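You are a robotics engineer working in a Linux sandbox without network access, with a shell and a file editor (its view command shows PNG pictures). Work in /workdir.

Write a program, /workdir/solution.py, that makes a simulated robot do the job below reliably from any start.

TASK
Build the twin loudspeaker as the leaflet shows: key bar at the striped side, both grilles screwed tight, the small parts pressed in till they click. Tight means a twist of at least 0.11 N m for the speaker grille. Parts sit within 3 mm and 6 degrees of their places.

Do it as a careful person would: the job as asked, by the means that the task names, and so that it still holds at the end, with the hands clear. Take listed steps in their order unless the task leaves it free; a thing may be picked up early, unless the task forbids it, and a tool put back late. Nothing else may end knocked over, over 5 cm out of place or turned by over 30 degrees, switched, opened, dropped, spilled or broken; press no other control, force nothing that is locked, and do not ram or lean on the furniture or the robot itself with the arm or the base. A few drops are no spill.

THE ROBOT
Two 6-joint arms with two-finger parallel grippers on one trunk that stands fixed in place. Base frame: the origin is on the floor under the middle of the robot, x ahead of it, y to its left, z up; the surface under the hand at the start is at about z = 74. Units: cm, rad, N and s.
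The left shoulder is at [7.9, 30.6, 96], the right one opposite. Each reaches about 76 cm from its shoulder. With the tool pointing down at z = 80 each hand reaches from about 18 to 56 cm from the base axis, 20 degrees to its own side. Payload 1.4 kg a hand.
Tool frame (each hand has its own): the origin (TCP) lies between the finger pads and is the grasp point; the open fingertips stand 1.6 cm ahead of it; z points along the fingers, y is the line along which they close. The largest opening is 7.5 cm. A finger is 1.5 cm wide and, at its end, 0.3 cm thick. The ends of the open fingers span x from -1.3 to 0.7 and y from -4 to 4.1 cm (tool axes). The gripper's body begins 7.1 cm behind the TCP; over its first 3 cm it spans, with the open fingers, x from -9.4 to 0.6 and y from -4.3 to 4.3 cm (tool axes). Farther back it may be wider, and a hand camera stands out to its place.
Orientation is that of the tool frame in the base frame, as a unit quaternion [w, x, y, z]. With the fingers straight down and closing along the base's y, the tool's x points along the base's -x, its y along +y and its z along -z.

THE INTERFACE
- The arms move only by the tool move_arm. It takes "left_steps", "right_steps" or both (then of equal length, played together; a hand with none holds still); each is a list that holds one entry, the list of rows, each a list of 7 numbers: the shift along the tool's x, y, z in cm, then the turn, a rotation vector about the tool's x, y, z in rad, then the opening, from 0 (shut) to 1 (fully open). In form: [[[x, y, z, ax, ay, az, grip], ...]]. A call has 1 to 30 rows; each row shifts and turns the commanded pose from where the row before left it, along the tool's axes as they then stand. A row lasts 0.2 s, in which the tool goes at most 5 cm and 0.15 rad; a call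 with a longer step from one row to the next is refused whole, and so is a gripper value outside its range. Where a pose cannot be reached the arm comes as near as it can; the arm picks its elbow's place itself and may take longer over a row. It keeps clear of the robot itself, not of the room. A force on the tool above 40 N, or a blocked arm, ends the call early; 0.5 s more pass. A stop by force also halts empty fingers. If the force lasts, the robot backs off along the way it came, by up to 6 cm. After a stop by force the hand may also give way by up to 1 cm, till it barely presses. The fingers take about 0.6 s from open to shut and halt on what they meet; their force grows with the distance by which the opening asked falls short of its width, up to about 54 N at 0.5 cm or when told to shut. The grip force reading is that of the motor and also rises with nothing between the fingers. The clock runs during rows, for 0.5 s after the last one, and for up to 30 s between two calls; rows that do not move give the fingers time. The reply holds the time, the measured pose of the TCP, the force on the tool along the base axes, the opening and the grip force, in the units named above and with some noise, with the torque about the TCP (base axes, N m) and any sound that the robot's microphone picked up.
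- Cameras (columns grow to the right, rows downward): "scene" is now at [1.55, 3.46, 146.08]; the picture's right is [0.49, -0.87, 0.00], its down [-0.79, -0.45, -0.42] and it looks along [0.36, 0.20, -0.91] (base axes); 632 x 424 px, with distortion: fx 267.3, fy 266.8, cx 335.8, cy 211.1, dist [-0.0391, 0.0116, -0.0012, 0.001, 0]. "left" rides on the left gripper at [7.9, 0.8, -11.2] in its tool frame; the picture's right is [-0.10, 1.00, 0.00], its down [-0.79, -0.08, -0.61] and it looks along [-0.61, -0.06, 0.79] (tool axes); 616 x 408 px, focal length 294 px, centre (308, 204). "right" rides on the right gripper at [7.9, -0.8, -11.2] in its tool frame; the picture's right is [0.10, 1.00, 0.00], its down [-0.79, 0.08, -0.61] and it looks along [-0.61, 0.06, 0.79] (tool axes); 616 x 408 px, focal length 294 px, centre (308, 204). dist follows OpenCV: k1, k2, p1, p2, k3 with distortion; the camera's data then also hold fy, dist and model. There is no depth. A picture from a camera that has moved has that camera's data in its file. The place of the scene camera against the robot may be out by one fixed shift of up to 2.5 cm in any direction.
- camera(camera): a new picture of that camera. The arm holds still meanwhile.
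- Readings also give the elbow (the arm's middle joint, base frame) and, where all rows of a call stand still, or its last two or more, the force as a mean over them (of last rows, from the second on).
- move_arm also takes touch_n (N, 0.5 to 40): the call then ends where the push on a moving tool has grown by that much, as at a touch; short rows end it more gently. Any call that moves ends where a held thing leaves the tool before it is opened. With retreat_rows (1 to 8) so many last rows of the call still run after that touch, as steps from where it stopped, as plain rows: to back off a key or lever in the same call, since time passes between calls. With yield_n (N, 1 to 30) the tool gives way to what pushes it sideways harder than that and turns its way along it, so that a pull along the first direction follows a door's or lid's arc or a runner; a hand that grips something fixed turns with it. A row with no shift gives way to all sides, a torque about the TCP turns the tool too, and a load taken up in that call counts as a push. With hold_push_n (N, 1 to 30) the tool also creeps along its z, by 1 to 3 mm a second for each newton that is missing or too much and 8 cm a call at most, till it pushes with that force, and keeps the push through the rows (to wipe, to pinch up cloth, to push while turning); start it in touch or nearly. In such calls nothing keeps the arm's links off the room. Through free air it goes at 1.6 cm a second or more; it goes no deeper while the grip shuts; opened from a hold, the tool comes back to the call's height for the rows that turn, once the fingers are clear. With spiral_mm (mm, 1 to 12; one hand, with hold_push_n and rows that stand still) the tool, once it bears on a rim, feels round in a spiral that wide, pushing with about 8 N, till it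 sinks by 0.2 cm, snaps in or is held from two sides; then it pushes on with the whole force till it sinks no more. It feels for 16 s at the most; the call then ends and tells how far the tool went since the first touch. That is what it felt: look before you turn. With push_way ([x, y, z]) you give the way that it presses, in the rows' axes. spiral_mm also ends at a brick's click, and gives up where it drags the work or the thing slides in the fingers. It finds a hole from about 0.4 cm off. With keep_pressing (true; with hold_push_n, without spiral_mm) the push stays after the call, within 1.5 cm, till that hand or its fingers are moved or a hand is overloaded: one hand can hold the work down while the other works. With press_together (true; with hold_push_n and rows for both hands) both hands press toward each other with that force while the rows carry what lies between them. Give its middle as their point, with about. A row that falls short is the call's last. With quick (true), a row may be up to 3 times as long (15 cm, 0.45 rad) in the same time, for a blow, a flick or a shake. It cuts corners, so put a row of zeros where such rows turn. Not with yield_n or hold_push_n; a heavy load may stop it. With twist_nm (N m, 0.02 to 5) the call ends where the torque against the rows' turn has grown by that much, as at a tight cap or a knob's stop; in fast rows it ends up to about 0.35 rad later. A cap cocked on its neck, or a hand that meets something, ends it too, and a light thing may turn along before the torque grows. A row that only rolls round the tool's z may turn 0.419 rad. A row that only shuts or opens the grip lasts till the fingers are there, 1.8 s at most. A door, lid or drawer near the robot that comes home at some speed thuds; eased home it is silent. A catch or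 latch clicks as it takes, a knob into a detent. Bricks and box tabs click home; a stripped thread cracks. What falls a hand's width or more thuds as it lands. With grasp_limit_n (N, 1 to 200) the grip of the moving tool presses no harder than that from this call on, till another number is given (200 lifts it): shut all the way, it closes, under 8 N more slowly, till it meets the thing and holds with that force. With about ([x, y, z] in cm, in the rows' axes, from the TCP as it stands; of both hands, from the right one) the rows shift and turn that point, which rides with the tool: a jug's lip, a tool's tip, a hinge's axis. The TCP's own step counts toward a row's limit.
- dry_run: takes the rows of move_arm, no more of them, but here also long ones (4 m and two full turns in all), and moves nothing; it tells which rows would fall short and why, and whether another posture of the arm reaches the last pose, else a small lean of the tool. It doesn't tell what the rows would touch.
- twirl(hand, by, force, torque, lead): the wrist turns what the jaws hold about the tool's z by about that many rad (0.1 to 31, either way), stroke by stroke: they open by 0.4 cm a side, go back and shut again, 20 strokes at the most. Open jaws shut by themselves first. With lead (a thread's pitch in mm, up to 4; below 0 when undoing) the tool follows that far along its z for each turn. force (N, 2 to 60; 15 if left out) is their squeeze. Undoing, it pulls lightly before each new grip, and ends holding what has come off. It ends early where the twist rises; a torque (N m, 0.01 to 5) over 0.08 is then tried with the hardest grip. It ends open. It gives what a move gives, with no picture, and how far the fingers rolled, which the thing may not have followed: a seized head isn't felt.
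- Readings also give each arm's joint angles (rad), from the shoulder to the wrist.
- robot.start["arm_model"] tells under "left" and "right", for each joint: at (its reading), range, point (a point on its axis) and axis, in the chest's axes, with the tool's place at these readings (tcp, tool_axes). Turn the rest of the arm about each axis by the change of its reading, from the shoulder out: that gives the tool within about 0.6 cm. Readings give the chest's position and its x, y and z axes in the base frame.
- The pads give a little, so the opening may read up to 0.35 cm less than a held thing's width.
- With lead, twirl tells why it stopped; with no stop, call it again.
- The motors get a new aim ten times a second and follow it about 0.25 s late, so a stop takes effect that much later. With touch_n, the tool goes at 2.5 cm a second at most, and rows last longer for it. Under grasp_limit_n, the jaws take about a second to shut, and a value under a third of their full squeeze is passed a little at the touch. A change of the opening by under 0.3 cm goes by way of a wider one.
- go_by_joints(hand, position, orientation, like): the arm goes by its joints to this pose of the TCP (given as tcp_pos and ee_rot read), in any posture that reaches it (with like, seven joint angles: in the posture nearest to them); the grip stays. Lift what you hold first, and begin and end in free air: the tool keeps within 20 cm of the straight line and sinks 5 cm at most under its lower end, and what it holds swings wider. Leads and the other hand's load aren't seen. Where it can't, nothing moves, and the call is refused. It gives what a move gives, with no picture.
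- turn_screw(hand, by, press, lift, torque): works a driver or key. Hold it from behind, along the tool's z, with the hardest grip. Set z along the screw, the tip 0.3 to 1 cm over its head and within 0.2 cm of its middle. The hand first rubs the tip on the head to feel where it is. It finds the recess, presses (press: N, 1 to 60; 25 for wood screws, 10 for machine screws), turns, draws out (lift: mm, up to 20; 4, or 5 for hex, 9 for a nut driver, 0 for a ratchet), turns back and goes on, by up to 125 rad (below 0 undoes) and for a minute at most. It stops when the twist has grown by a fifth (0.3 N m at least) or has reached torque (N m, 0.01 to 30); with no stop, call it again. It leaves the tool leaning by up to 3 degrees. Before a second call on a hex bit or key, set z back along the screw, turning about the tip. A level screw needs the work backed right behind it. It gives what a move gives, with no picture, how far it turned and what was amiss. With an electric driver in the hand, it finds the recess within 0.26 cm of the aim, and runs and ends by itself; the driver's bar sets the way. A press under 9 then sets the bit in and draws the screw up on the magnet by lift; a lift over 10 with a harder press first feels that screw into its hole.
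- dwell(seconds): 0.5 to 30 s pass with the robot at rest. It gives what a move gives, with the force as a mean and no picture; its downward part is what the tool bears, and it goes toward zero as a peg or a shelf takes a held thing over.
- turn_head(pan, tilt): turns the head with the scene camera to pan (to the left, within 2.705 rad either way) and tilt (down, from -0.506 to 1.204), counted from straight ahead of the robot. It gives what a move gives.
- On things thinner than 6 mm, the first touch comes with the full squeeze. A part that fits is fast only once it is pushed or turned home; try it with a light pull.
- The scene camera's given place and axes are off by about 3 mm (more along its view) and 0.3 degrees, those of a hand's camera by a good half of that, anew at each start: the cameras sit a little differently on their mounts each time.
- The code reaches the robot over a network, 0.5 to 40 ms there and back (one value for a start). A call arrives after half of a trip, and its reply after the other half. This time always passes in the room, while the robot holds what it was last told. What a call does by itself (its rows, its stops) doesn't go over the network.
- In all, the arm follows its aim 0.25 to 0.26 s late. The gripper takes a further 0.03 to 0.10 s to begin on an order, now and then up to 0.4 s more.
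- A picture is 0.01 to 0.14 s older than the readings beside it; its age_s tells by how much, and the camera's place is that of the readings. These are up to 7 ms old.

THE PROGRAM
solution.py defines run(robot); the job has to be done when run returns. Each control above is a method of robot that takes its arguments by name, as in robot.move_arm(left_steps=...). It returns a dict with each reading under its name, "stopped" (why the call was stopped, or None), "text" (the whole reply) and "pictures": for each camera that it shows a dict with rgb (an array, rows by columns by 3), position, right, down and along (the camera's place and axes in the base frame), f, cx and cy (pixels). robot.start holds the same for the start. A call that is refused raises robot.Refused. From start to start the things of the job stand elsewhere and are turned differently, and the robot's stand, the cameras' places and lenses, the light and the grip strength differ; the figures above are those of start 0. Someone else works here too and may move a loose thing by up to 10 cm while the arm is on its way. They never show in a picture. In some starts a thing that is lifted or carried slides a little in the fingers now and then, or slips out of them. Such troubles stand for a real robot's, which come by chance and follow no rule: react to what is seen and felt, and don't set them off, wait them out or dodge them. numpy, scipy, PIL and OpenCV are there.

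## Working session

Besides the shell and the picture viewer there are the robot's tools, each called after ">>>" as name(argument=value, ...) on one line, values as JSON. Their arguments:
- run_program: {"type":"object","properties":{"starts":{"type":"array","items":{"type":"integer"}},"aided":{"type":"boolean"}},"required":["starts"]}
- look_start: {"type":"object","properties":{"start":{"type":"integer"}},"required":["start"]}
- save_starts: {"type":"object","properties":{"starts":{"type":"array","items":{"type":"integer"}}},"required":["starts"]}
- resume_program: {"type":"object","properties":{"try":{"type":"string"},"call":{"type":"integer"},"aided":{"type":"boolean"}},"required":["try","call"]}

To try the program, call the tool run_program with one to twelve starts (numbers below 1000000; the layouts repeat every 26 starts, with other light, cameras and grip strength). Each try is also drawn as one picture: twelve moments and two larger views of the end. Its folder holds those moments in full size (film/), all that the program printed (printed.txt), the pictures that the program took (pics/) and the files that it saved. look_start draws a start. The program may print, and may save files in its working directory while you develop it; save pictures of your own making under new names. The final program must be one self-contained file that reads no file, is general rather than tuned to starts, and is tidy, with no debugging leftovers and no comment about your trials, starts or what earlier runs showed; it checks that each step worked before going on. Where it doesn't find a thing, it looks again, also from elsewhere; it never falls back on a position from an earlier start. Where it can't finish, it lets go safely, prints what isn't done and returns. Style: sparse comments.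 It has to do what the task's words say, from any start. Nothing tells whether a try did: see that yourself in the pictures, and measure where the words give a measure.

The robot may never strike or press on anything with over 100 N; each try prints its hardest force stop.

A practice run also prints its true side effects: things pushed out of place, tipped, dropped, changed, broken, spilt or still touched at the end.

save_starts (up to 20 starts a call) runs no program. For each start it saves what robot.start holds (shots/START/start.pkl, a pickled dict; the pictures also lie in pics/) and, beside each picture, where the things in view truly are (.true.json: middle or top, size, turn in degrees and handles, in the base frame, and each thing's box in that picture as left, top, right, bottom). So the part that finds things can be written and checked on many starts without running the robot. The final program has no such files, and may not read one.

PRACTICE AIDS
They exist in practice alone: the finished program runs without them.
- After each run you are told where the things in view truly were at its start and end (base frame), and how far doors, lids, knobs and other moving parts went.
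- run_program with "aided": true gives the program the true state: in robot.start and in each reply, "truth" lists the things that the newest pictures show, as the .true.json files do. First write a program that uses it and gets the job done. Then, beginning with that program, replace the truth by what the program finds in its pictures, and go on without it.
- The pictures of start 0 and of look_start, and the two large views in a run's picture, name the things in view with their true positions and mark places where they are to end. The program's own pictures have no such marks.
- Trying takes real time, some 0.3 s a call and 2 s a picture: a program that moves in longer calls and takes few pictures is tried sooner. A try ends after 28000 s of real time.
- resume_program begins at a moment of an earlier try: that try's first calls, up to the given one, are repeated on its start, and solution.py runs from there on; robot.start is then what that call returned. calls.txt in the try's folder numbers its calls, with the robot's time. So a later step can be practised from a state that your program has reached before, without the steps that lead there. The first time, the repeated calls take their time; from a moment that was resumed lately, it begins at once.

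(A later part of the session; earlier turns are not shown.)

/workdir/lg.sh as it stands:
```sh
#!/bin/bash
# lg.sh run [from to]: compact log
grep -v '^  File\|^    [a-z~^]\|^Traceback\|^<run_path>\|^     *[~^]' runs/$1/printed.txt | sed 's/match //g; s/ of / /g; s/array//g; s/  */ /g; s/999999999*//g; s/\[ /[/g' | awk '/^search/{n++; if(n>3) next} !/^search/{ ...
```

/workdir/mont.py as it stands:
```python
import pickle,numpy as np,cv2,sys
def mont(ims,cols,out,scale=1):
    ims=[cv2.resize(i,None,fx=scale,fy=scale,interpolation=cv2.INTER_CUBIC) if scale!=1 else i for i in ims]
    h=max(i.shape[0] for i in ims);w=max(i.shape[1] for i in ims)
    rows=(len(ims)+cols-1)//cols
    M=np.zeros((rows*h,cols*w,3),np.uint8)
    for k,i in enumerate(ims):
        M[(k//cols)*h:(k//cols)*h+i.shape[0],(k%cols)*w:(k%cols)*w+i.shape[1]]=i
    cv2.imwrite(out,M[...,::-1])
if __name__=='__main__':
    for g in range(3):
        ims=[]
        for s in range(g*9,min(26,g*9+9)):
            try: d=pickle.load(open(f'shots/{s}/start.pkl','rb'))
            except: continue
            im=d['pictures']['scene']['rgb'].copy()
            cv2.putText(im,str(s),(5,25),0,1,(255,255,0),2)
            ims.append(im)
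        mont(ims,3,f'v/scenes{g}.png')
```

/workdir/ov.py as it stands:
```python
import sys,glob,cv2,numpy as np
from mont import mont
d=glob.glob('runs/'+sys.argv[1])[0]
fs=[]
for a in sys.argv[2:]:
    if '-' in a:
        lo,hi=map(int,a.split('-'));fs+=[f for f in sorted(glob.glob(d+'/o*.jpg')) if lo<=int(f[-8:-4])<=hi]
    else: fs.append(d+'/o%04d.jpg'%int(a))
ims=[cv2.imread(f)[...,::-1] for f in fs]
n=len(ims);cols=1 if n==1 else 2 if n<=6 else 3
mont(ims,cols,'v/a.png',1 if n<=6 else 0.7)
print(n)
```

```bash
cd /workdir && W=150 ./lg.sh 032_start32 | grep -v "^ hosts.*held\|^ lowered\|^ down" | head -120
```

```text
bearings True 0 38
[leaflet at 85.1, 1.1, case at 55.1, 5.1, rack at 53.9, -24.9, baffle at 33.9, 1.8, pad at 64.4, 31.9, pad at 48.7, 31.3, battery at 34.7, 21.0, ampli
{}
== state inspected after call 65 real 138 s, cpu 25
case to [38. 18. 74.] 165.8379269768556 [battery at 34.7, 21.0, amplifier at 40.0, 13.9] cost 10.7
shift battery at 34.7, 21.0 left pitch 10 [36. 36. 74.] tilt 0
 grip miss [1.23 -1.19 0.26] width 3.65 3.7 26.0 74
 held 0.83 91 1 [0.3 0.02 1.84] [0.86 0.32 29.47] 78
 set down [1.38 0.39 0.68] [0.07 -0.28 -0.08]
shift amplifier at 40.0, 13.9 left pitch 10 [46.26 46.09 74. ] tilt 0
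 grip miss [1.31 0.3 0.36] width 2.12 2.2 23.0 93
 held 0.68 190 0 [-0.42 -0.01 2.2 ] [0.23 0.11 -150.2 ] 97
 set down [-0.05 0.21 0.97] [-0.03 -0.01 0.04]
shift case at 55.2, 5.1 left pitch 10 [38. 18. 74.] tilt 0
 grip miss [-0.34 1.43 0.87] width 0.26 0.25 50.9 112
 SLID 0.48 268 held 0.70 272 1 [0.74 5.66 4.48] [-0.1 0.33 165.67] 116
 set down [-2.63 1.14 0.08] [0.25 0.6 -0.03]
== state case after call 123 real 221 s, cpu 32
fit pad at 48.8, 31.3 left pitch 10 cost 0.4 short 0.0
 grip miss [0.94 0.32 -0.04] width 4.93 5.0 25.3 132
 aligned [0.43 -0.69 11.09] [-0.27 -0.14 0.15] 142
 bore 3 [0.35 0.63 -0.75] [-1. 0.3 4.3] 145
 hosts [0.75 387] [1] seated? [0.96 36, 0.96 36] [0, 0] [([0.2, -0.6, -0.8, -0.5, -0.2, 0.2]), ([0.2, -0.5, -0.8, -0. , -0. , 0.1])] 150
== state pad after call 150 real 252 s, cpu 33
fit pad at 64.5, 31.8 left pitch 26 cost 1.5 short 0.1
 grip miss [1.03 -0.4 -0.37] width 4.94 5.0 25.0 164
 aligned [-0.21 -0.64 10.84] [-0.03 -0.02 0.34] 172
 bore 3 [-0.84 1.23 5.97] [-1.7 -0.6 5.9] 175
 hosts [0.72 311] [3] seated? [0.90 83, 0.86 83] [1, 8] [([0. , 2.1, -0.4, 2. , 0. , 1. ]), ([-0. , 1.5, -0.1, 1.2, 0.1, 1. ])] 180
== state pad after call 180 real 296 s, cpu 35
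fit battery at 36.2, 36.0 left pitch 10 cost 0.1 short 0.0
 grip miss [0.38 -0.22 0.21] width 3.67 3.7 25.6 187
 aligned [-0.83 0.85 10.34] [0.14 0.44 0.09] 197
 urged 3.5 [-2.75 1.6 6.87] 199
 blocked [-2.94 1.68 7.36] [0.35 0.96 0.2 ] 201
 aligned [0.54 -0.07 11. ] [-0.08 0.08 -0.03] 204
 bore 3 [-0.35 0.57 0.28] [0.2 0.1 2.5] 207
 hosts [0.75 269] [1] seated? [0.63 136, 0.59 136] [1, 1] [([-2. , -0.1, -2.1, -0.4, 0.2, -0.7]), ([-0.9, -0.1, -0.8, 0. , -0.1, -1.1])] 212
== state battery after call 212 real 341 s, cpu 37
fit amplifier at 46.0, 46.0 left pitch 10 cost 0.1 short 0.0
 grip miss [0.63 0.06 0.15] width 2.17 2.2 24.4 219
 aligned [0.37 0.08 10.59] [-0.1 -0.14 0.06] 228
 bore 3 [0.1 0.32 0.21] [-0.3 0.1 3.8] 231
 hosts [0.79 312] [0] seated? [0.50 243, 0.51 242] [0, 4] [([-0.4, -0.4, 0.8, -0.2, 0.4, 0.1]), ([-0.3, -0.3, 0.9, 0.1, 0.1, 0. ])] 236
== state amplifier after call 236 real 373 s, cpu 38
shift radio at 67.8, -28.2 right pitch 33 [28. 10. 74.] tilt 0
 grip miss [-0.34 -0.15 -0.48] width 1.7 1.6 25.1 252
 held 0.48 78 0 [0.32 -0. 2.06] [-0.14 0.92 149.96] 257
 set down [1.1 3.97 0.08] [0.59 -0.36 0.08]
fit radio at 28.2, 10.6 left pitch 10 cost 0.4 short 0.0
 grip miss [-0.41 -0.3 -0.15] width 2.1 2.24 22.3 276
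 aligned [-0.13 -0.2 9.5 ] [-0.19 0.43 0.4 ] 285
 urged 4 [0.31 -0.15 3.87] 287
 urged 7 [0.16 0.04 2.47] 288
 blocked [0.27 -0.36 3.08] [-0.05 0.44 0.37] 290
 aligned [0.13 -0.41 9.51] [-0.08 0.18 0.4 ] 292
 urged 4 [0.57 -0.21 2.92] 294
 #295 move_arm heard: snap
 urged 7 [0.45 -0.19 0.9 ] 295
 hosts [0.82 241, 0.40 209] [0, 0] seated? [0.83 152, 0.77 151] [1, 14] [([-0.4, -0.1, 2.8, 3.2, 1.9, 0.4]), ([0.8, -0.5, 3.8, 0.7, -0.1, 1. ])] 300
== state radio after call 300 real 458 s, cpu 45
fit baffle at 33.9, 1.8 left pitch 10 cost 1.1 short 0.0
 grip miss [-1.09 0.84 0.67] width 2.34 2.4 51.1 307
 aligned [0.42 -0.22 8.24] [0.3 0.29 -0.09] 318
 bore 3 [0.86 -0.48 0.33] [-2.2 -0.7 2.3] 320
 hosts [0.77 215] [1] seated? [0.87 479, 0.86 480] [0, 3] [([-0.5, 0.7, 0.6, 0. , 0. , -0.1]), ([-0.6, 0.7, 0.5, -0. , 0. , -0. ])] 325
== state baffle after call 325 real 487 s, cpu 48
fit rivet at 29.4, -14.0 left pitch 10 cost 0.3 short 0.1
 grip miss [-0.69 0.13 0.24] width 1.25 1.4 24.3 345
 aligned [-0.2 -0.15 14.7 ] [0.29 0.47 1.85] 356
 bore 3 [-1.35 0.91 1.55] [3. -2.2 4. ] 359
 hosts [0.92 178, 0.75 127] [1, 0] seated? [0.81 52, 0.81 52] [0, 1] [([1.2, -1.4, 3.1, -0.3, 0.3, 0. ]), ([1.2, -1.3, 2.9, -0. , 0.3, 0. ])] 364
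 pressed 2 [0.93 -0.52 1.28] [0.7 -0.4 3.3] 369
 #370 move_arm heard: snap
 pressed 7 [0.64 -0.37 -0.3 ] [1. -0.1 7.4] 370
 hosts [0.91 168, 0.75 87] [0, 1] seated? [0.78 53, 0.79 53] [0, 2] [([1.2, -1.5, 1.8, -0.1, 0.1, 0. ]), ([1. , -1.2, 1.5, 0.3, 0.2, 0. ])] 373
== state rivet after call 373 real 534 s, cpu 53
shift rivet at 43.6, -32.7 right pitch 10 [36. 0. 74.] tilt 0
 grip miss [-0.61 -0.14 0.58] width 1.27 1.4 22.2 381
 held 0.73 48 1 [0.39 -0.03 2.72] [-0.23 0.23 48.89] 385
 set down [-2.19 0.39 -0.4 ] [0.09 0.2 0.05]
fit rivet at 35.8, 0.1 left pitch 10 cost 0.5 short 0.1
 grip miss [-0.29 0.35 -0.47] width 1.24 1.4 23.5 403
 aligned [-0.09 -0.03 15.91] [0.28 3.39 -1.85] 427
 bore 3 [-2.08 0.67 2.05] [-0.4 -0.6 3.9] 430
 hosts [0.92 175, 0.85 186] [1, 1] seated? [0.82 52, 0.81 52] [0, 2] [([1.2, -0.3, 2.1, 0.1, -0.1, 0. ]), ([0.9, -0. , 2. , 1.1, 0.8, 0. ])] 435
 #442 move_arm heard: snap
 pressed 2 [-1.37 1.17 0.48] [-0.4 0.6 2. ] 442
 hosts [0.91 177, 0.85 197] [1, 1] seated? [0.78 50, 0.78 50] [0, 3] [([0.6, -0.7, 0.1, -0.3, -0.4, 0. ]), ([0.4, -0.5, 0.1, 0.3, 0.2, 0. ])] 445
== state rivet after call 445 real 608 s, cpu 65
fit rivet at 43.9, -46.1 right pitch 10 cost 0.7 short 0.3
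 grip miss [0.6 -0.35 -0.23] width 1.27 1.4 23.2 456
 aligned [-0.1 0.04 15.05] [0.05 0.19 1.32] 481
 urged 4 [0.32 1.09 12.48] 483
 urged 7 [0.27 0.88 11.58] 484
 blocked [-0.35 -0.79 7.51] [-0.47 0.49 1.37] 486
 aligned [0.54 0.35 16.69] [-0.03 0.31 1.61] 490
 bore 3 [-0.32 -0.91 0.34] [-2.5 -5.6 3.1] 493
 hosts [0.84 240, 0.75 493] [1, 3] seated? [0.80 53, 0.81 52] [0, 1] [([-0.1, 0.1, 0.3, -0.5, 0.6, 0. ]), ([-0. , 0.1, 0.3, -0.4, 0.3, 0. ])] 498
 #501 move_arm heard: snap
 hosts [0.85 258, 0.72 482] [1, 2] seated? [0.85 52, 0.85 52] [0, 0] [([0.3, 0. , 0.1, -0.5, -0.4, 0. ]), ([0.2, 0.3, 0.3, -0.1, 0.1, -0. ])] 504
== state rivet after call 504 real 667 s, cpu 70
shift rivet at 63.9, -11.4 right pitch 33 [38. 2. 74.] tilt 0
 grip miss [0.74 0.57 -0.13] width 1.28 1.4 25.4 513
 held 0.65 57 1 [0.98 0. 2.65] [1.37 -1.57 27.46] 517
 set down [1.05 1.86 -0.96] [0.31 -0.18 -0.09]
fit rivet at 38.1, 2.2 left pitch 10 cost 0.5 short 0.2
 grip miss [-0.71 -0.14 -0.45] width 1.26 1.4 26.0 536
 aligned [-0.17 -0.42 16.42] [0.06 0.01 0.76] 544
 #546 move_arm heard: snap
 #547 move_arm heard: pop
 hosts [0.82 199, 0.81 280] [0, 1] seated? [0.81 51, 0.81 51] [0, 0] [([0.6, -0.3, 1.5, -1.3, 0.3, 0. ]), ([0.8, 0. , 1.7, -0.2, -0.1, 0. ])] 551
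== state rivet after call 551 real 718 s, cpu 76
fit driver at 38.4, -20.8 left pitch 33 cost 1.6 short 0.4
 grip miss [-0.46 0.53 0.31] width 4.3 4.4 22.0 558
 aligned [-0.24 0.18 25.22] [-0.01 0.31 0.53] 565
 bore 3 [1.26 0.19 6.02] [0.8 -0.4 4.5] 569
 hosts [0.80 167, 0.77 244] [0, 2] seated? [0.72 68, 0.72 70] [0, 1] [([2.2, -0.7, 1.5, -0.9, -0.7, 0. ]), ([0.5, 0.2, 0.3, -0.3, -0.2, 0. ])] 574
== state driver after call 574 real 743 s, cpu 78
fit driver at 60.6, -42.1 right pitch 26 cost 1.3 short 0.4
```

```bash
cd /workdir && W=190 ./lg.sh 032_start32 | sed -n '/shift rivet at 63.9/,$p' | sed -n '5,45p'; echo; W=190 ./lg.sh 032_start32 | sed -n '/fit rivet at 43.9/,/== state/p'
```

```text
fit rivet at 38.1, 2.2 left pitch 10 cost 0.5 short 0.2
 grip miss [-0.71 -0.14 -0.45] width 1.26 1.4 26.0 536
 hosts [0.80 188, 0.78 350] [1, 4] held 0.75 47 0 [0.37 0.01 2.84] [-0.33 -0.71 55.19] 540
 hosts [0.78 179, 0.79 272] [2, 1] held 0.71 46 0 [0.37 0.02 2.84] [-0. 0.03 55.96] 544
 aligned [-0.17 -0.42 16.42] [0.06 0.01 0.76] 544
 lowered [0.37 0.35 7.13] [0.38 0.68 0.73] to 5.54 545
 #546 move_arm heard: snap
 down [-1.27 0.78 0.78] [0.57 1.59 0.71] 546
 #547 move_arm heard: pop
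 hosts [0.82 199, 0.81 280] [0, 1] seated? [0.81 51, 0.81 51] [0, 0] [([0.6, -0.3, 1.5, -1.3, 0.3, 0. ]), ([0.8, 0. , 1.7, -0.2, -0.1, 0. ])] 551
== state rivet after call 551 real 718 s, cpu 76
fit driver at 38.4, -20.8 left pitch 33 cost 1.6 short 0.4
 grip miss [-0.46 0.53 0.31] width 4.3 4.4 22.0 558
 hosts [0.77 163, 0.77 278] [1, 1] held 0.61 113 0 [1.66 0. 3.59] [0.21 0.16 36.13] 562
 hosts [0.73 162, 0.78 281] [0, 2] held 0.61 113 0 [1.66 0. 3.59] [0.02 0.33 36.58] 565
 aligned [-0.24 0.18 25.22] [-0.01 0.31 0.53] 565
 lowered [0.44 0.19 15.23] [0.22 0.74 0.45] to 15.600000000000001 566
 down [1.57 0.06 6.23] [0.05 -0.26 0.05] 568
 bore 3 [1.26 0.19 6.02] [0.8 -0.4 4.5] 569
 hosts [0.80 167, 0.77 244] [0, 2] seated? [0.72 68, 0.72 70] [0, 1] [([2.2, -0.7, 1.5, -0.9, -0.7, 0. ]), ([0.5, 0.2, 0.3, -0.3, -0.2, 0. ])] 574
== state driver after call 574 real 743 s, cpu 78
fit driver at 60.6, -42.1 right pitch 26 cost 1.3 short 0.4
 grip miss [1.36 -0.53 -0.42] width 4.27 4.4 23.7 585
 hosts [0.87 265, 0.74 381] [4, 1] held 0.76 110 1 [1.18 -0.01 3.76] [-0.18 0.63 75.3 ] 589
 hosts [0.86 260, 0.71 338] [2, 2] held 0.71 110 0 [1.18 -0.01 3.76] [-0.42 0.46 75.52] 593
 aligned [-0.12 -0.53 24.29] [-0.48 0.09 0.38] 593
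 lowered [-0.16 -0.96 14.54] [-1.04 0.27 0.32] to 15.600000000000001 594
 down [0.95 1.73 6.16] [0.11 -0.01 -0.06] 596
 bore 3 [0.69 1.45 5.49] [2.7 4. 4.2] 597
 hosts [0.86 276, 0.71 336] [1, 1] seated? [0.59 85, 0.47 106] [5, 9] [([0.5, -4.9, 2.1, -6.5, -0.7, 0. ]), ([0.3, 1.2, 5.6, 0. , 0. , -0. ])] 602
 hosts [0.87 278, 0.79 192] [1, 3] locate 0.74 96 [6.52 0.73 -1.35] [-5.28 -6.11 -90.13] 606
 hosts [0.88 303, 0.72 231] [1, 0] locate 0.59 65 [6.48 0.77 -1.51] [-4.63 -6.4 -90.17] 608
 hosts [0.82 236, 0.81 382] [3, 1] locate 0.73 98 [6.43 0.75 -1.51] [-5.59 -6.22 -90.1 ] 610
Trying again: the driver sits askew.
 610
fit driver at 31.2, 18.7 left pitch 10 cost 1.0 short 0.5
 hosts [0.87 260, 0.83 299] [0, 3] grip miss [-0.71 0.62 -0.77] width 0.0 4.4 0.1 618
Looking for the driver again.
 619
search ['driver'] [57. 6. 74.8] 5.04
search ['driver'] [36. 54. 74.8] 5.02

fit rivet at 43.9, -46.1 right pitch 10 cost 0.7 short 0.3
 grip miss [0.6 -0.35 -0.23] width 1.27 1.4 23.2 456
 hosts [0.83 226, 0.78 489] [1, 1] held 0.62 46 1 [0.3 -0. 2.85] [-0.08 1.16 88.47] 462
 hosts [0.82 203, 0.77 473] [0, 1] held 0.67 45 1 [0.28 -0. 2.84] [0.15 0.22 89.83] 472
 hosts [0.84 201, 0.77 468] [0, 0] held 0.68 46 0 [0.27 -0. 2.84] [0.17 0.07 90.02] 481
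 aligned [-0.1 0.04 15.05] [0.05 0.19 1.32] 481
 lowered [0.15 0.79 12.42] [0.03 0.19 1.33] to 5.54 482
 urged 4 [0.32 1.09 12.48] 483
 urged 7 [0.27 0.88 11.58] 484
 hosts [0.87 186, 0.75 444] [0, 4] held 0.64 33 1 [0.29 -0. 2.85] [-0.01 0.75 90.03] 486
 blocked [-0.35 -0.79 7.51] [-0.47 0.49 1.37] 486
 hosts [0.85 206, 0.76 475] [2, 4] held 0.69 46 1 [0.27 -0.01 2.85] [0.19 0.29 90.26] 490
 aligned [0.54 0.35 16.69] [-0.03 0.31 1.61] 490
 lowered [-0.12 -0.55 4.37] [-0.65 0.69 1.53] to 5.54 491
 down [-0.27 -0.73 0.76] [-0.92 0.8 1.53] 492
 bore 3 [-0.32 -0.91 0.34] [-2.5 -5.6 3.1] 493
 hosts [0.84 240, 0.75 493] [1, 3] seated? [0.80 53, 0.81 52] [0, 1] [([-0.1, 0.1, 0.3, -0.5, 0.6, 0. ]), ([-0. , 0.1, 0.3, -0.4, 0.3, 0. ])] 498
 #501 move_arm heard: snap
 hosts [0.85 258, 0.72 482] [1, 2] seated? [0.85 52, 0.85 52] [0, 0] [([0.3, 0. , 0.1, -0.5, -0.4, 0. ]), ([0.2, 0.3, 0.3, -0.1, 0.1, -0. ])] 504
== state rivet after call 504 real 667 s, cpu 70
```

```bash
cd /workdir && W=150 ./lg.sh 032_start41 | grep -v "^ hosts.*held\|^ lowered\|^ down\|grip miss\|^ held\|set down" | head -90; echo; W=150 ./lg.sh 032_start42 | grep -v "^ hosts.*held\|^ lowered\|^ down\|grip miss\|^ held\|set down" | head -48
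```

```text
bearings True 0 43
[leaflet at 81.5, -10.1, case at 59.3, -4.3, rack at 49.8, -30.6, baffle at 36.1, 25.5, pad at 71.8, 30.9, amplifier at 60.2, 15.3, battery at 31.9, 0
{}
== state inspected after call 62 real 141 s, cpu 30
case to [28. 0. 74.] 84.64825704230879 [battery at 31.9, 0.9, rivet at 30.0, -6.3] cost 9.1
shift battery at 31.9, 0.9 left pitch 10 [34. 40. 74.] tilt 0
shift rivet at 30.0, -6.4 left pitch 10 [46. 16. 74.] tilt 0
shift case at 59.2, -4.3 right pitch 18 [28. 0. 74.] tilt 0
== state case after call 128 real 245 s, cpu 36
fit pad at 41.6, 7.4 left pitch -11 cost 1.6 short 0.0
Looking for the pad again.
 132
search ['pad'] [36. 45. 74.8] 5.39
search ['pad'] [42. 6. 74.8] 5.37
shift pad at 50.4, 12.2 left pitch 10 [46. 6. 74.] tilt 0
fit pad at 45.8, 6.2 right pitch -11 cost 1.9 short 0.0
 aligned [0.4 -0.02 10.05] [-0.1 -0.09 -0.22] 181
 bore 3 [0.85 0.53 -1.35] [-1.5 -1.5 3.4] 184
 hosts [0.72 349] [2] seated? [0.96 46, 0.95 46] [0, 0] [([0.7, 0.5, -0.2, 0.7, -1.1, 0.3]), ([0.4, 0.4, -0. , -0. , -0.1, -0. ])] 189
== state pad after call 189 real 393 s, cpu 70
shift pad at 71.8, 30.9 left pitch 52 [46. 44. 74.] tilt 0
 SLID 0.52 63 held 0.77 52 4 [1.9 -0.02 2.17] [9.35 10.32 90. ] 219
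 #229 move_arm stopped in row 7 (left hand): the force on the tool passed its limit at 52 N (the readings are from after the stop); the commanded pose
fit pad at 45.9, 44.5 left pitch -11 cost 1.4 short 0.0
 aligned [-0.45 0.1 12.45] [-0.36 -0.34 0.1 ] 254
 bore 3 [0.3 0.02 -0.88] [-0.6 -0.2 3. ] 257
 hosts [0.71 327] [1] seated? [0.96 46, 0.96 45] [0, 1] [([0.7, 0.7, -0.5, 0.8, -0.5, 0.5]), ([0.6, 0.5, -0.6, -0. , -0. , 0.4])] 262
== state pad after call 262 real 492 s, cpu 85
fit battery at 33.8, 40.1 left pitch 10 cost 0.2 short 0.0
 aligned [0.2 -0.77 9.99] [0.03 0. -0.12] 278
 bore 3 [-0.46 0.12 0.28] [-1. 1.1 3.5] 281
 hosts [0.73 281] [2] seated? [0.57 160, 0.55 160] [0, 2] [([-1.1, -0.2, 0.4, 0.7, -0. , -0. ]), ([-1. , -0.3, 0.4, 0.2, -0. , -0.1])] 286
== state battery after call 286 real 517 s, cpu 86
shift amplifier at 60.3, 15.4 left pitch 26 [45.95 43.72 74. ] tilt 0
fit amplifier at 46.0, 44.0 left pitch 10 cost 0.5 short 0.0
 aligned [0.12 0.21 10.91] [-0.08 0.16 0.14] 331
 bore 3 [-0.1 0.7 0.65] [1.3 -1.6 3.8] 334
 hosts [0.81 300] [0] seated? [0.54 237, 0.54 237] [0, 3] [([-0.5, -0.1, 0.7, 0. , 0.3, 0.3]), ([-0.3, -0.1, 0.8, 0.1, 0.1, 0.2])] 339
== state amplifier after call 339 real 580 s, cpu 96
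fit radio at 39.3, -13.5 right pitch 10 cost 0.4 short 0.0
 aligned [0.14 -0.09 8.45] [-0.22 -0.04 -0.09] 367
 urged 4 [0.05 -0.12 4.53] 369
 urged 7 [-0.17 0.05 2.58] 370
 blocked [0.15 0.3 3.39] [-0.09 -0.07 -0.07] 372
 aligned [0.45 0.54 9.3 ] [-0.01 -0.29 0.12] 375
 urged 4 [0.09 -0.07 3.23] 377
 #378 move_arm heard: snap
 urged 7 [-0.02 -0.28 0.98] 378
 hosts [0.74 259, 0.31 162] [1, 4] seated? [0.79 146, 0.71 147] [1, 21] [([0.3, -0.4, 3.1, 4.1, 1.5, -0.3]), ([0. , -0.8, 3.9, 0.7, 0.7, -1.1])] 383
== state radio after call 383 real 622 s, cpu 99
fit baffle at 36.0, 25.6 left pitch 10 cost 1.4 short 0.0
 aligned [0.38 0.32 8.41] [0.35 0.11 -0.04] 408
 bore 3 [0.52 -0.78 0.99] [-0.3 0.1 2. ] 410
 hosts [0.81 217] [1] seated? [0.86 492, 0.86 492] [0, 2] [([-0.6, 0.6, 0.2, 0.1, 0.1, 0. ]), ([-0.6, 0.6, 0.2, 0. , 0.1, 0. ])] 415
== state baffle after call 415 real 657 s, cpu 102
fit rivet at 46.0, 16.1 left pitch 10 cost 0.3 short 0.3
 aligned [-0.06 0.19 14.83] [-0.38 0.22 1.38] 437
 #440 move_arm heard: snap
 bore 3 [0.02 1.36 -0.44] [0.3 -3.3 3.1] 440
 hosts [0.71 166, 0.77 415] [2, 1] seated? [0.78 50, 0.78 50] [0, 2] [([1. , -0.1, 1.3, 0.5, 0.4, 0. ]), ([1.1, -0.1, 1.3, 0.3, 0.2, 0. ])] 445
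== state rivet after call 445 real 686 s, cpu 105
fit rivet at 40.0, -21.8 right pitch 10 cost 0.4 short 0.1
 aligned [-0.14 -0.13 15.29] [0.12 -0.03 -0.1 ] 465
 bore 3 [0.97 0.48 1.37] [0.5 -0.4 4. ] 468
 hosts [0.76 249, 0.65 264] [0, 1] seated? [0.73 51, 0.72 50] [0, 0] [([-0. , -0.4, 1.9, -0.2, -0.8, -0. ]), ([-0.1, -0.1, 2. , 0.4, -0.7, 0. ])] 473
 pressed 2 [0.76 0.66 1.87] [2.4 2. 1.5] 479
 #480 move_arm heard: snap
 pressed 7 [0.66 0.9 0.81] [-0.2 0.6 7.3] 480
 hosts [0.78 277, 0.65 265] [0, 0] seated? [0.73 50, 0.71 50] [0, 2] [([0.4, -0.8, 0.2, -0.6, -1.3, 0. ]), ([-0.5, -0.3, 1. , 0.3, -0.1, 0. ])] 483
== state rivet after call 483 real 725 s, cpu 108
fit rivet at 28.0, -23.1 right pitch 10 cost 0.3 short 0.3
 aligned [0.24 0.3 16.05] [-0.02 -0.23 1.57] 514
 bore 3 [0.5 0.12 1.94] [0.8 1.4 3.6] 517
 hosts [0.61 154, 0.64 224] [11, 3] seated? [0.78 52, 0.78 52] [0, 1] [([-1.6, -0.3, 4.1, -1. , -0. , 0. ]), ([-1.6, 0.1, 4.1, 0.1, -0.1, -0. ])] 522
 pressed 2 [-0.35 -1.96 1.41] [-0.5 -1.6 2.5] 527
 #528 move_arm heard: snap
 pressed 7 [0.18 -2.36 0.21] [0.4 1.1 7.3] 528
 hosts [0.71 176, 0.66 214] [1, 1] seated? [0.76 51, 0.75 51] [0, 1] [([-0.7, -0.2, 2.3, -0.1, -0.9, -0. ]), ([-1.4, 0. , 2.8, 0.2, 0. , -0. ])] 531
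== state rivet after call 531 real 768 s, cpu 111
fit rivet at 22.6, -41.7 right pitch 10 cost 0.2 short 0.1
Looking for the rivet again.
 534
search ['rivet'] [30. 24. 74.8] 5.08
search ['rivet'] [24. -42. 74.8] 4.87
fit rivet at 22.5, -41.7 right pitch 10 cost 0.2 short 0.1
Looking for the rivet again.
 546
search ['rivet'] [24. -42. 74.8] 4.85
search ['rivet'] [75. -51. 74.8] 4.70
search ['rivet'] [63. -9. 74.8] 4.41

bearings True 2523 42
bearings True 0 75
search ['rivet'] [75. -36. 74.8] 5.24
search ['rivet'] [36. 15. 74.8] 4.65
search ['rivet'] [75. 54. 74.8] 4.28
   (+13 searches)
[leaflet at 85.0, 11.6, case at 56.0, 8.2, rack at 54.4, -20.2, baffle at 37.9, 30.8, pad at 51.8, 50.4, battery at 34.3, 46.2, amplifier at 63.5, 26.
{}
== state inspected after call 158 real 330 s, cpu 52
case to [38. 14. 74.] -29.297666212034127 [] cost 4.7
shift case at 56.0, 8.2 left pitch 10 [38. 14. 74.] tilt 0
== state case after call 182 real 378 s, cpu 59
fit pad at 51.8, 50.4 left pitch 10 cost 0.3 short 0.0
 aligned [-0.59 -1.18 10.97] [0.12 0.32 0.12] 201
 urged 3.5 [1.76 -1.29 7.3 ] 203
 blocked [1.66 -2.2 7.57] [0.17 -0.03 0.39] 205
 aligned [0.24 0.45 11.87] [0.23 0.11 0.06] 211
 bore 3 [0.55 -0.14 3.7 ] [-0.2 -0.3 3.7] 214
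 hosts [0.77 370] [3] seated? [0.97 36, 0.97 36] [0, 0] [([0.3, -0.3, -0.1, 0.2, -0.5, 0.7]), ([0.2, -0.4, -0.2, 0. , -0. , 0.3])] 219
== state pad after call 219 real 425 s, cpu 61
fit pad at 65.8, 39.1 left pitch 33 cost 1.6 short 0.0
 aligned [0.2 -0.08 11.74] [0.01 -0.11 -0.24] 239
 bore 3 [1.21 -0.4 0.41] [-0.3 -0.1 3.6] 242
 hosts [0.68 325] [1] seated? [0.85 82, 0.81 82] [1, 8] [([0.9, 1.5, -0.1, 2.1, -0.5, -0.5]), ([0.8, 0.4, 0.5, 1.3, -0. , 0.2])] 247
== state pad after call 247 real 459 s, cpu 63
fit battery at 34.3, 46.2 left pitch 10 cost 0.1 short 0.0
 aligned [0.43 -0.62 9.76] [0.47 -0.24 0.07] 262
 bore 3 [0.49 0.42 0.4 ] [-1.8 0.9 3.6] 265
 hosts [0.75 340] [1] seated? [0.62 137, 0.61 137] [0, 2] [([1.4, -0.1, -0.8, -0.1, 0.1, -1.2]), ([1.4, -0.1, -0.8, 0. , 0.1, -1. ])] 270
== state battery after call 270 real 483 s, cpu 64
shift amplifier at 63.5, 26.5 left pitch 40 [46.05 46.28 74. ] tilt 0
fit amplifier at 46.0, 46.2 left pitch 10 cost 0.5 short 0.0
 aligned [0.3 -0.14 10.58] [-0.35 0.22 -0.08] 318
 bore 3 [-0.53 0.48 -0.05] [-0.8 1.2 3.4] 321
 hosts [0.80 242] [0] seated? [0.60 248, 0.59 246] [0, 1] [([-0. , 0.5, 0.8, 0.6, -0.2, 0.2]), ([-0. , 0.3, 0.7, 0. , -0. , -0. ])] 326
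== state amplifier after call 326 real 546 s, cpu 70
fit radio at 51.6, -40.5 right pitch 18 cost 1.8 short 0.0
 aligned [0.31 0.27 10.03] [-0.13 -0.14 -0.02] 362
 urged 4 [0.42 0.71 3.67] 364
 urged 7 [-0.25 -0.51 1.06] 365
 blocked [0.26 0.41 2.47] [-0.15 -0.22 0.04] 367
 aligned [-0.04 -0.18 8.78] [-0.3 -0.19 0.15] 370
 #372 move_arm heard: snap
 bore 6 [-0.83 -0.83 -1.14] [1.6 2.3 5.7] 372
 hosts [0.80 543, 0.43 130] [1, 6] seated? [0.82 145, 0.77 145] [0, 4] [([0.1, 0.7, 0.5, 1.8, 2.3, -0.1]), ([0.4, -0.6, 1.5, 0.2, 0.6, -0.3])] 377
== state radio after call 377 real 594 s, cpu 74
fit baffle at 37.9, 30.7 left pitch 10 cost 1.3 short 0.0
 hosts [0.00 0] [0]Looking for the case again.
```

```bash
cd /workdir && ls runs/032_start28/o*.jpg | head -60 | sed 's/.*o0//; s/.jpg//' | tr '\n' ' '; ls runs/032_start28/pics | head -8; python - <<'E'
import cv2,glob
from mont import mont
d='runs/032_start28'
fs=sorted(glob.glob(d+'/o*.jpg'))
sel=[f for f in fs if 50<=int(f[-8:-4])<=75][:4]+[f for f in fs if 225<=int(f[-8:-4])<=236][:2]
ims=[cv2.imread(f)[...,::-1] for f in sel]
mont(ims,2,'v/a.png',1)
E
```

```text
000 012 014 016 018 020 022 027 029 031 033 035 037 039 041 044 046 050 052 054 056 058 060 062 064 066 068 070 072 074 076 078 081 084 086 088 090 092 094 096 098 100 102 104 106 108 110 115 117 119 121 124 127 129 131 133 135 137 139 141 000_left.json
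000_left.png
000_right.json
000_right.png
000_scene.json
000_scene.png
010_scene.json
010_scene.png
```

View /workdir/v/a.png

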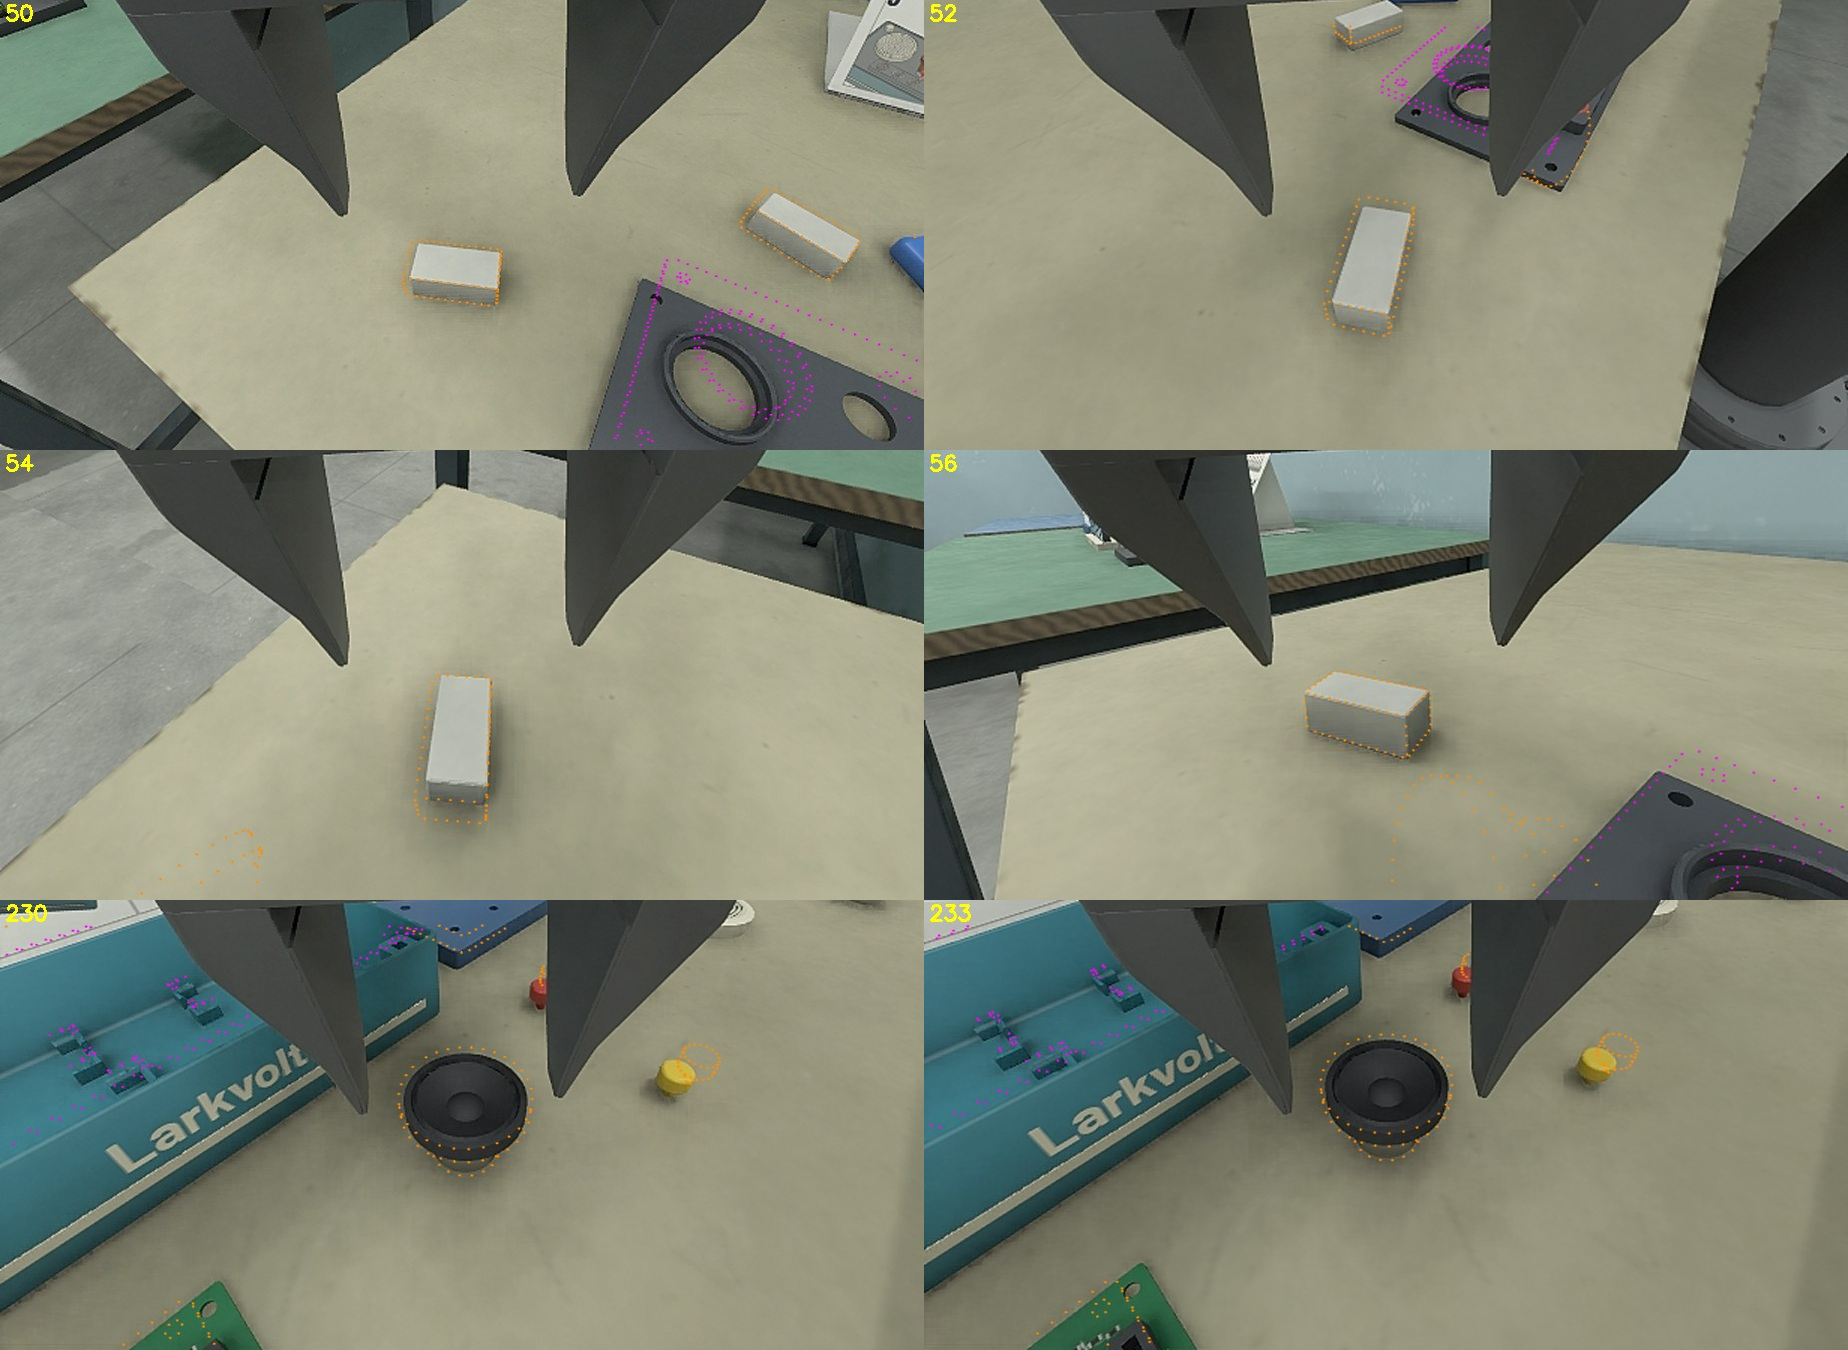

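```bash
cd /workdir && python ov.py 032_start28 22-46; cat runs/032_start28/calls.txt | head -50 | cut -c1-110 | awk 'NR>8' | paste - - | head -22
```

```text
11
9 16.1 s turn_head	10 16.1 s camera
11 22.6 s move_arm	12 22.6 s camera
13 30.2 s move_arm	14 30.2 s camera
15 36.4 s move_arm	16 36.4 s camera
17 42.4 s move_arm	18 42.4 s camera
19 45.4 s move_arm	20 45.4 s camera
21 49.5 s move_arm	22 49.5 s camera
23 56.7 s move_arm	24 57.5 s move_arm
25 64.1 s move_arm	26 65.7 s move_arm
27 65.7 s camera	28 70.8 s move_arm
29 70.8 s camera	30 73.8 s move_arm
31 73.8 s camera	32 78.5 s move_arm
33 78.6 s camera	34 83.7 s move_arm
35 83.7 s camera	36 87.8 s move_arm
37 87.9 s camera	38 93.2 s move_arm
39 93.2 s camera	40 97.4 s move_arm
41 97.4 s camera	42 104.5 s move_arm
43 106.8 s move_arm	44 106.8 s camera
45 111.5 s move_arm	46 111.5 s camera
47 117.6 s move_arm	48 117.6 s camera
49 120.0 s move_arm	50 120.0 s camera
```

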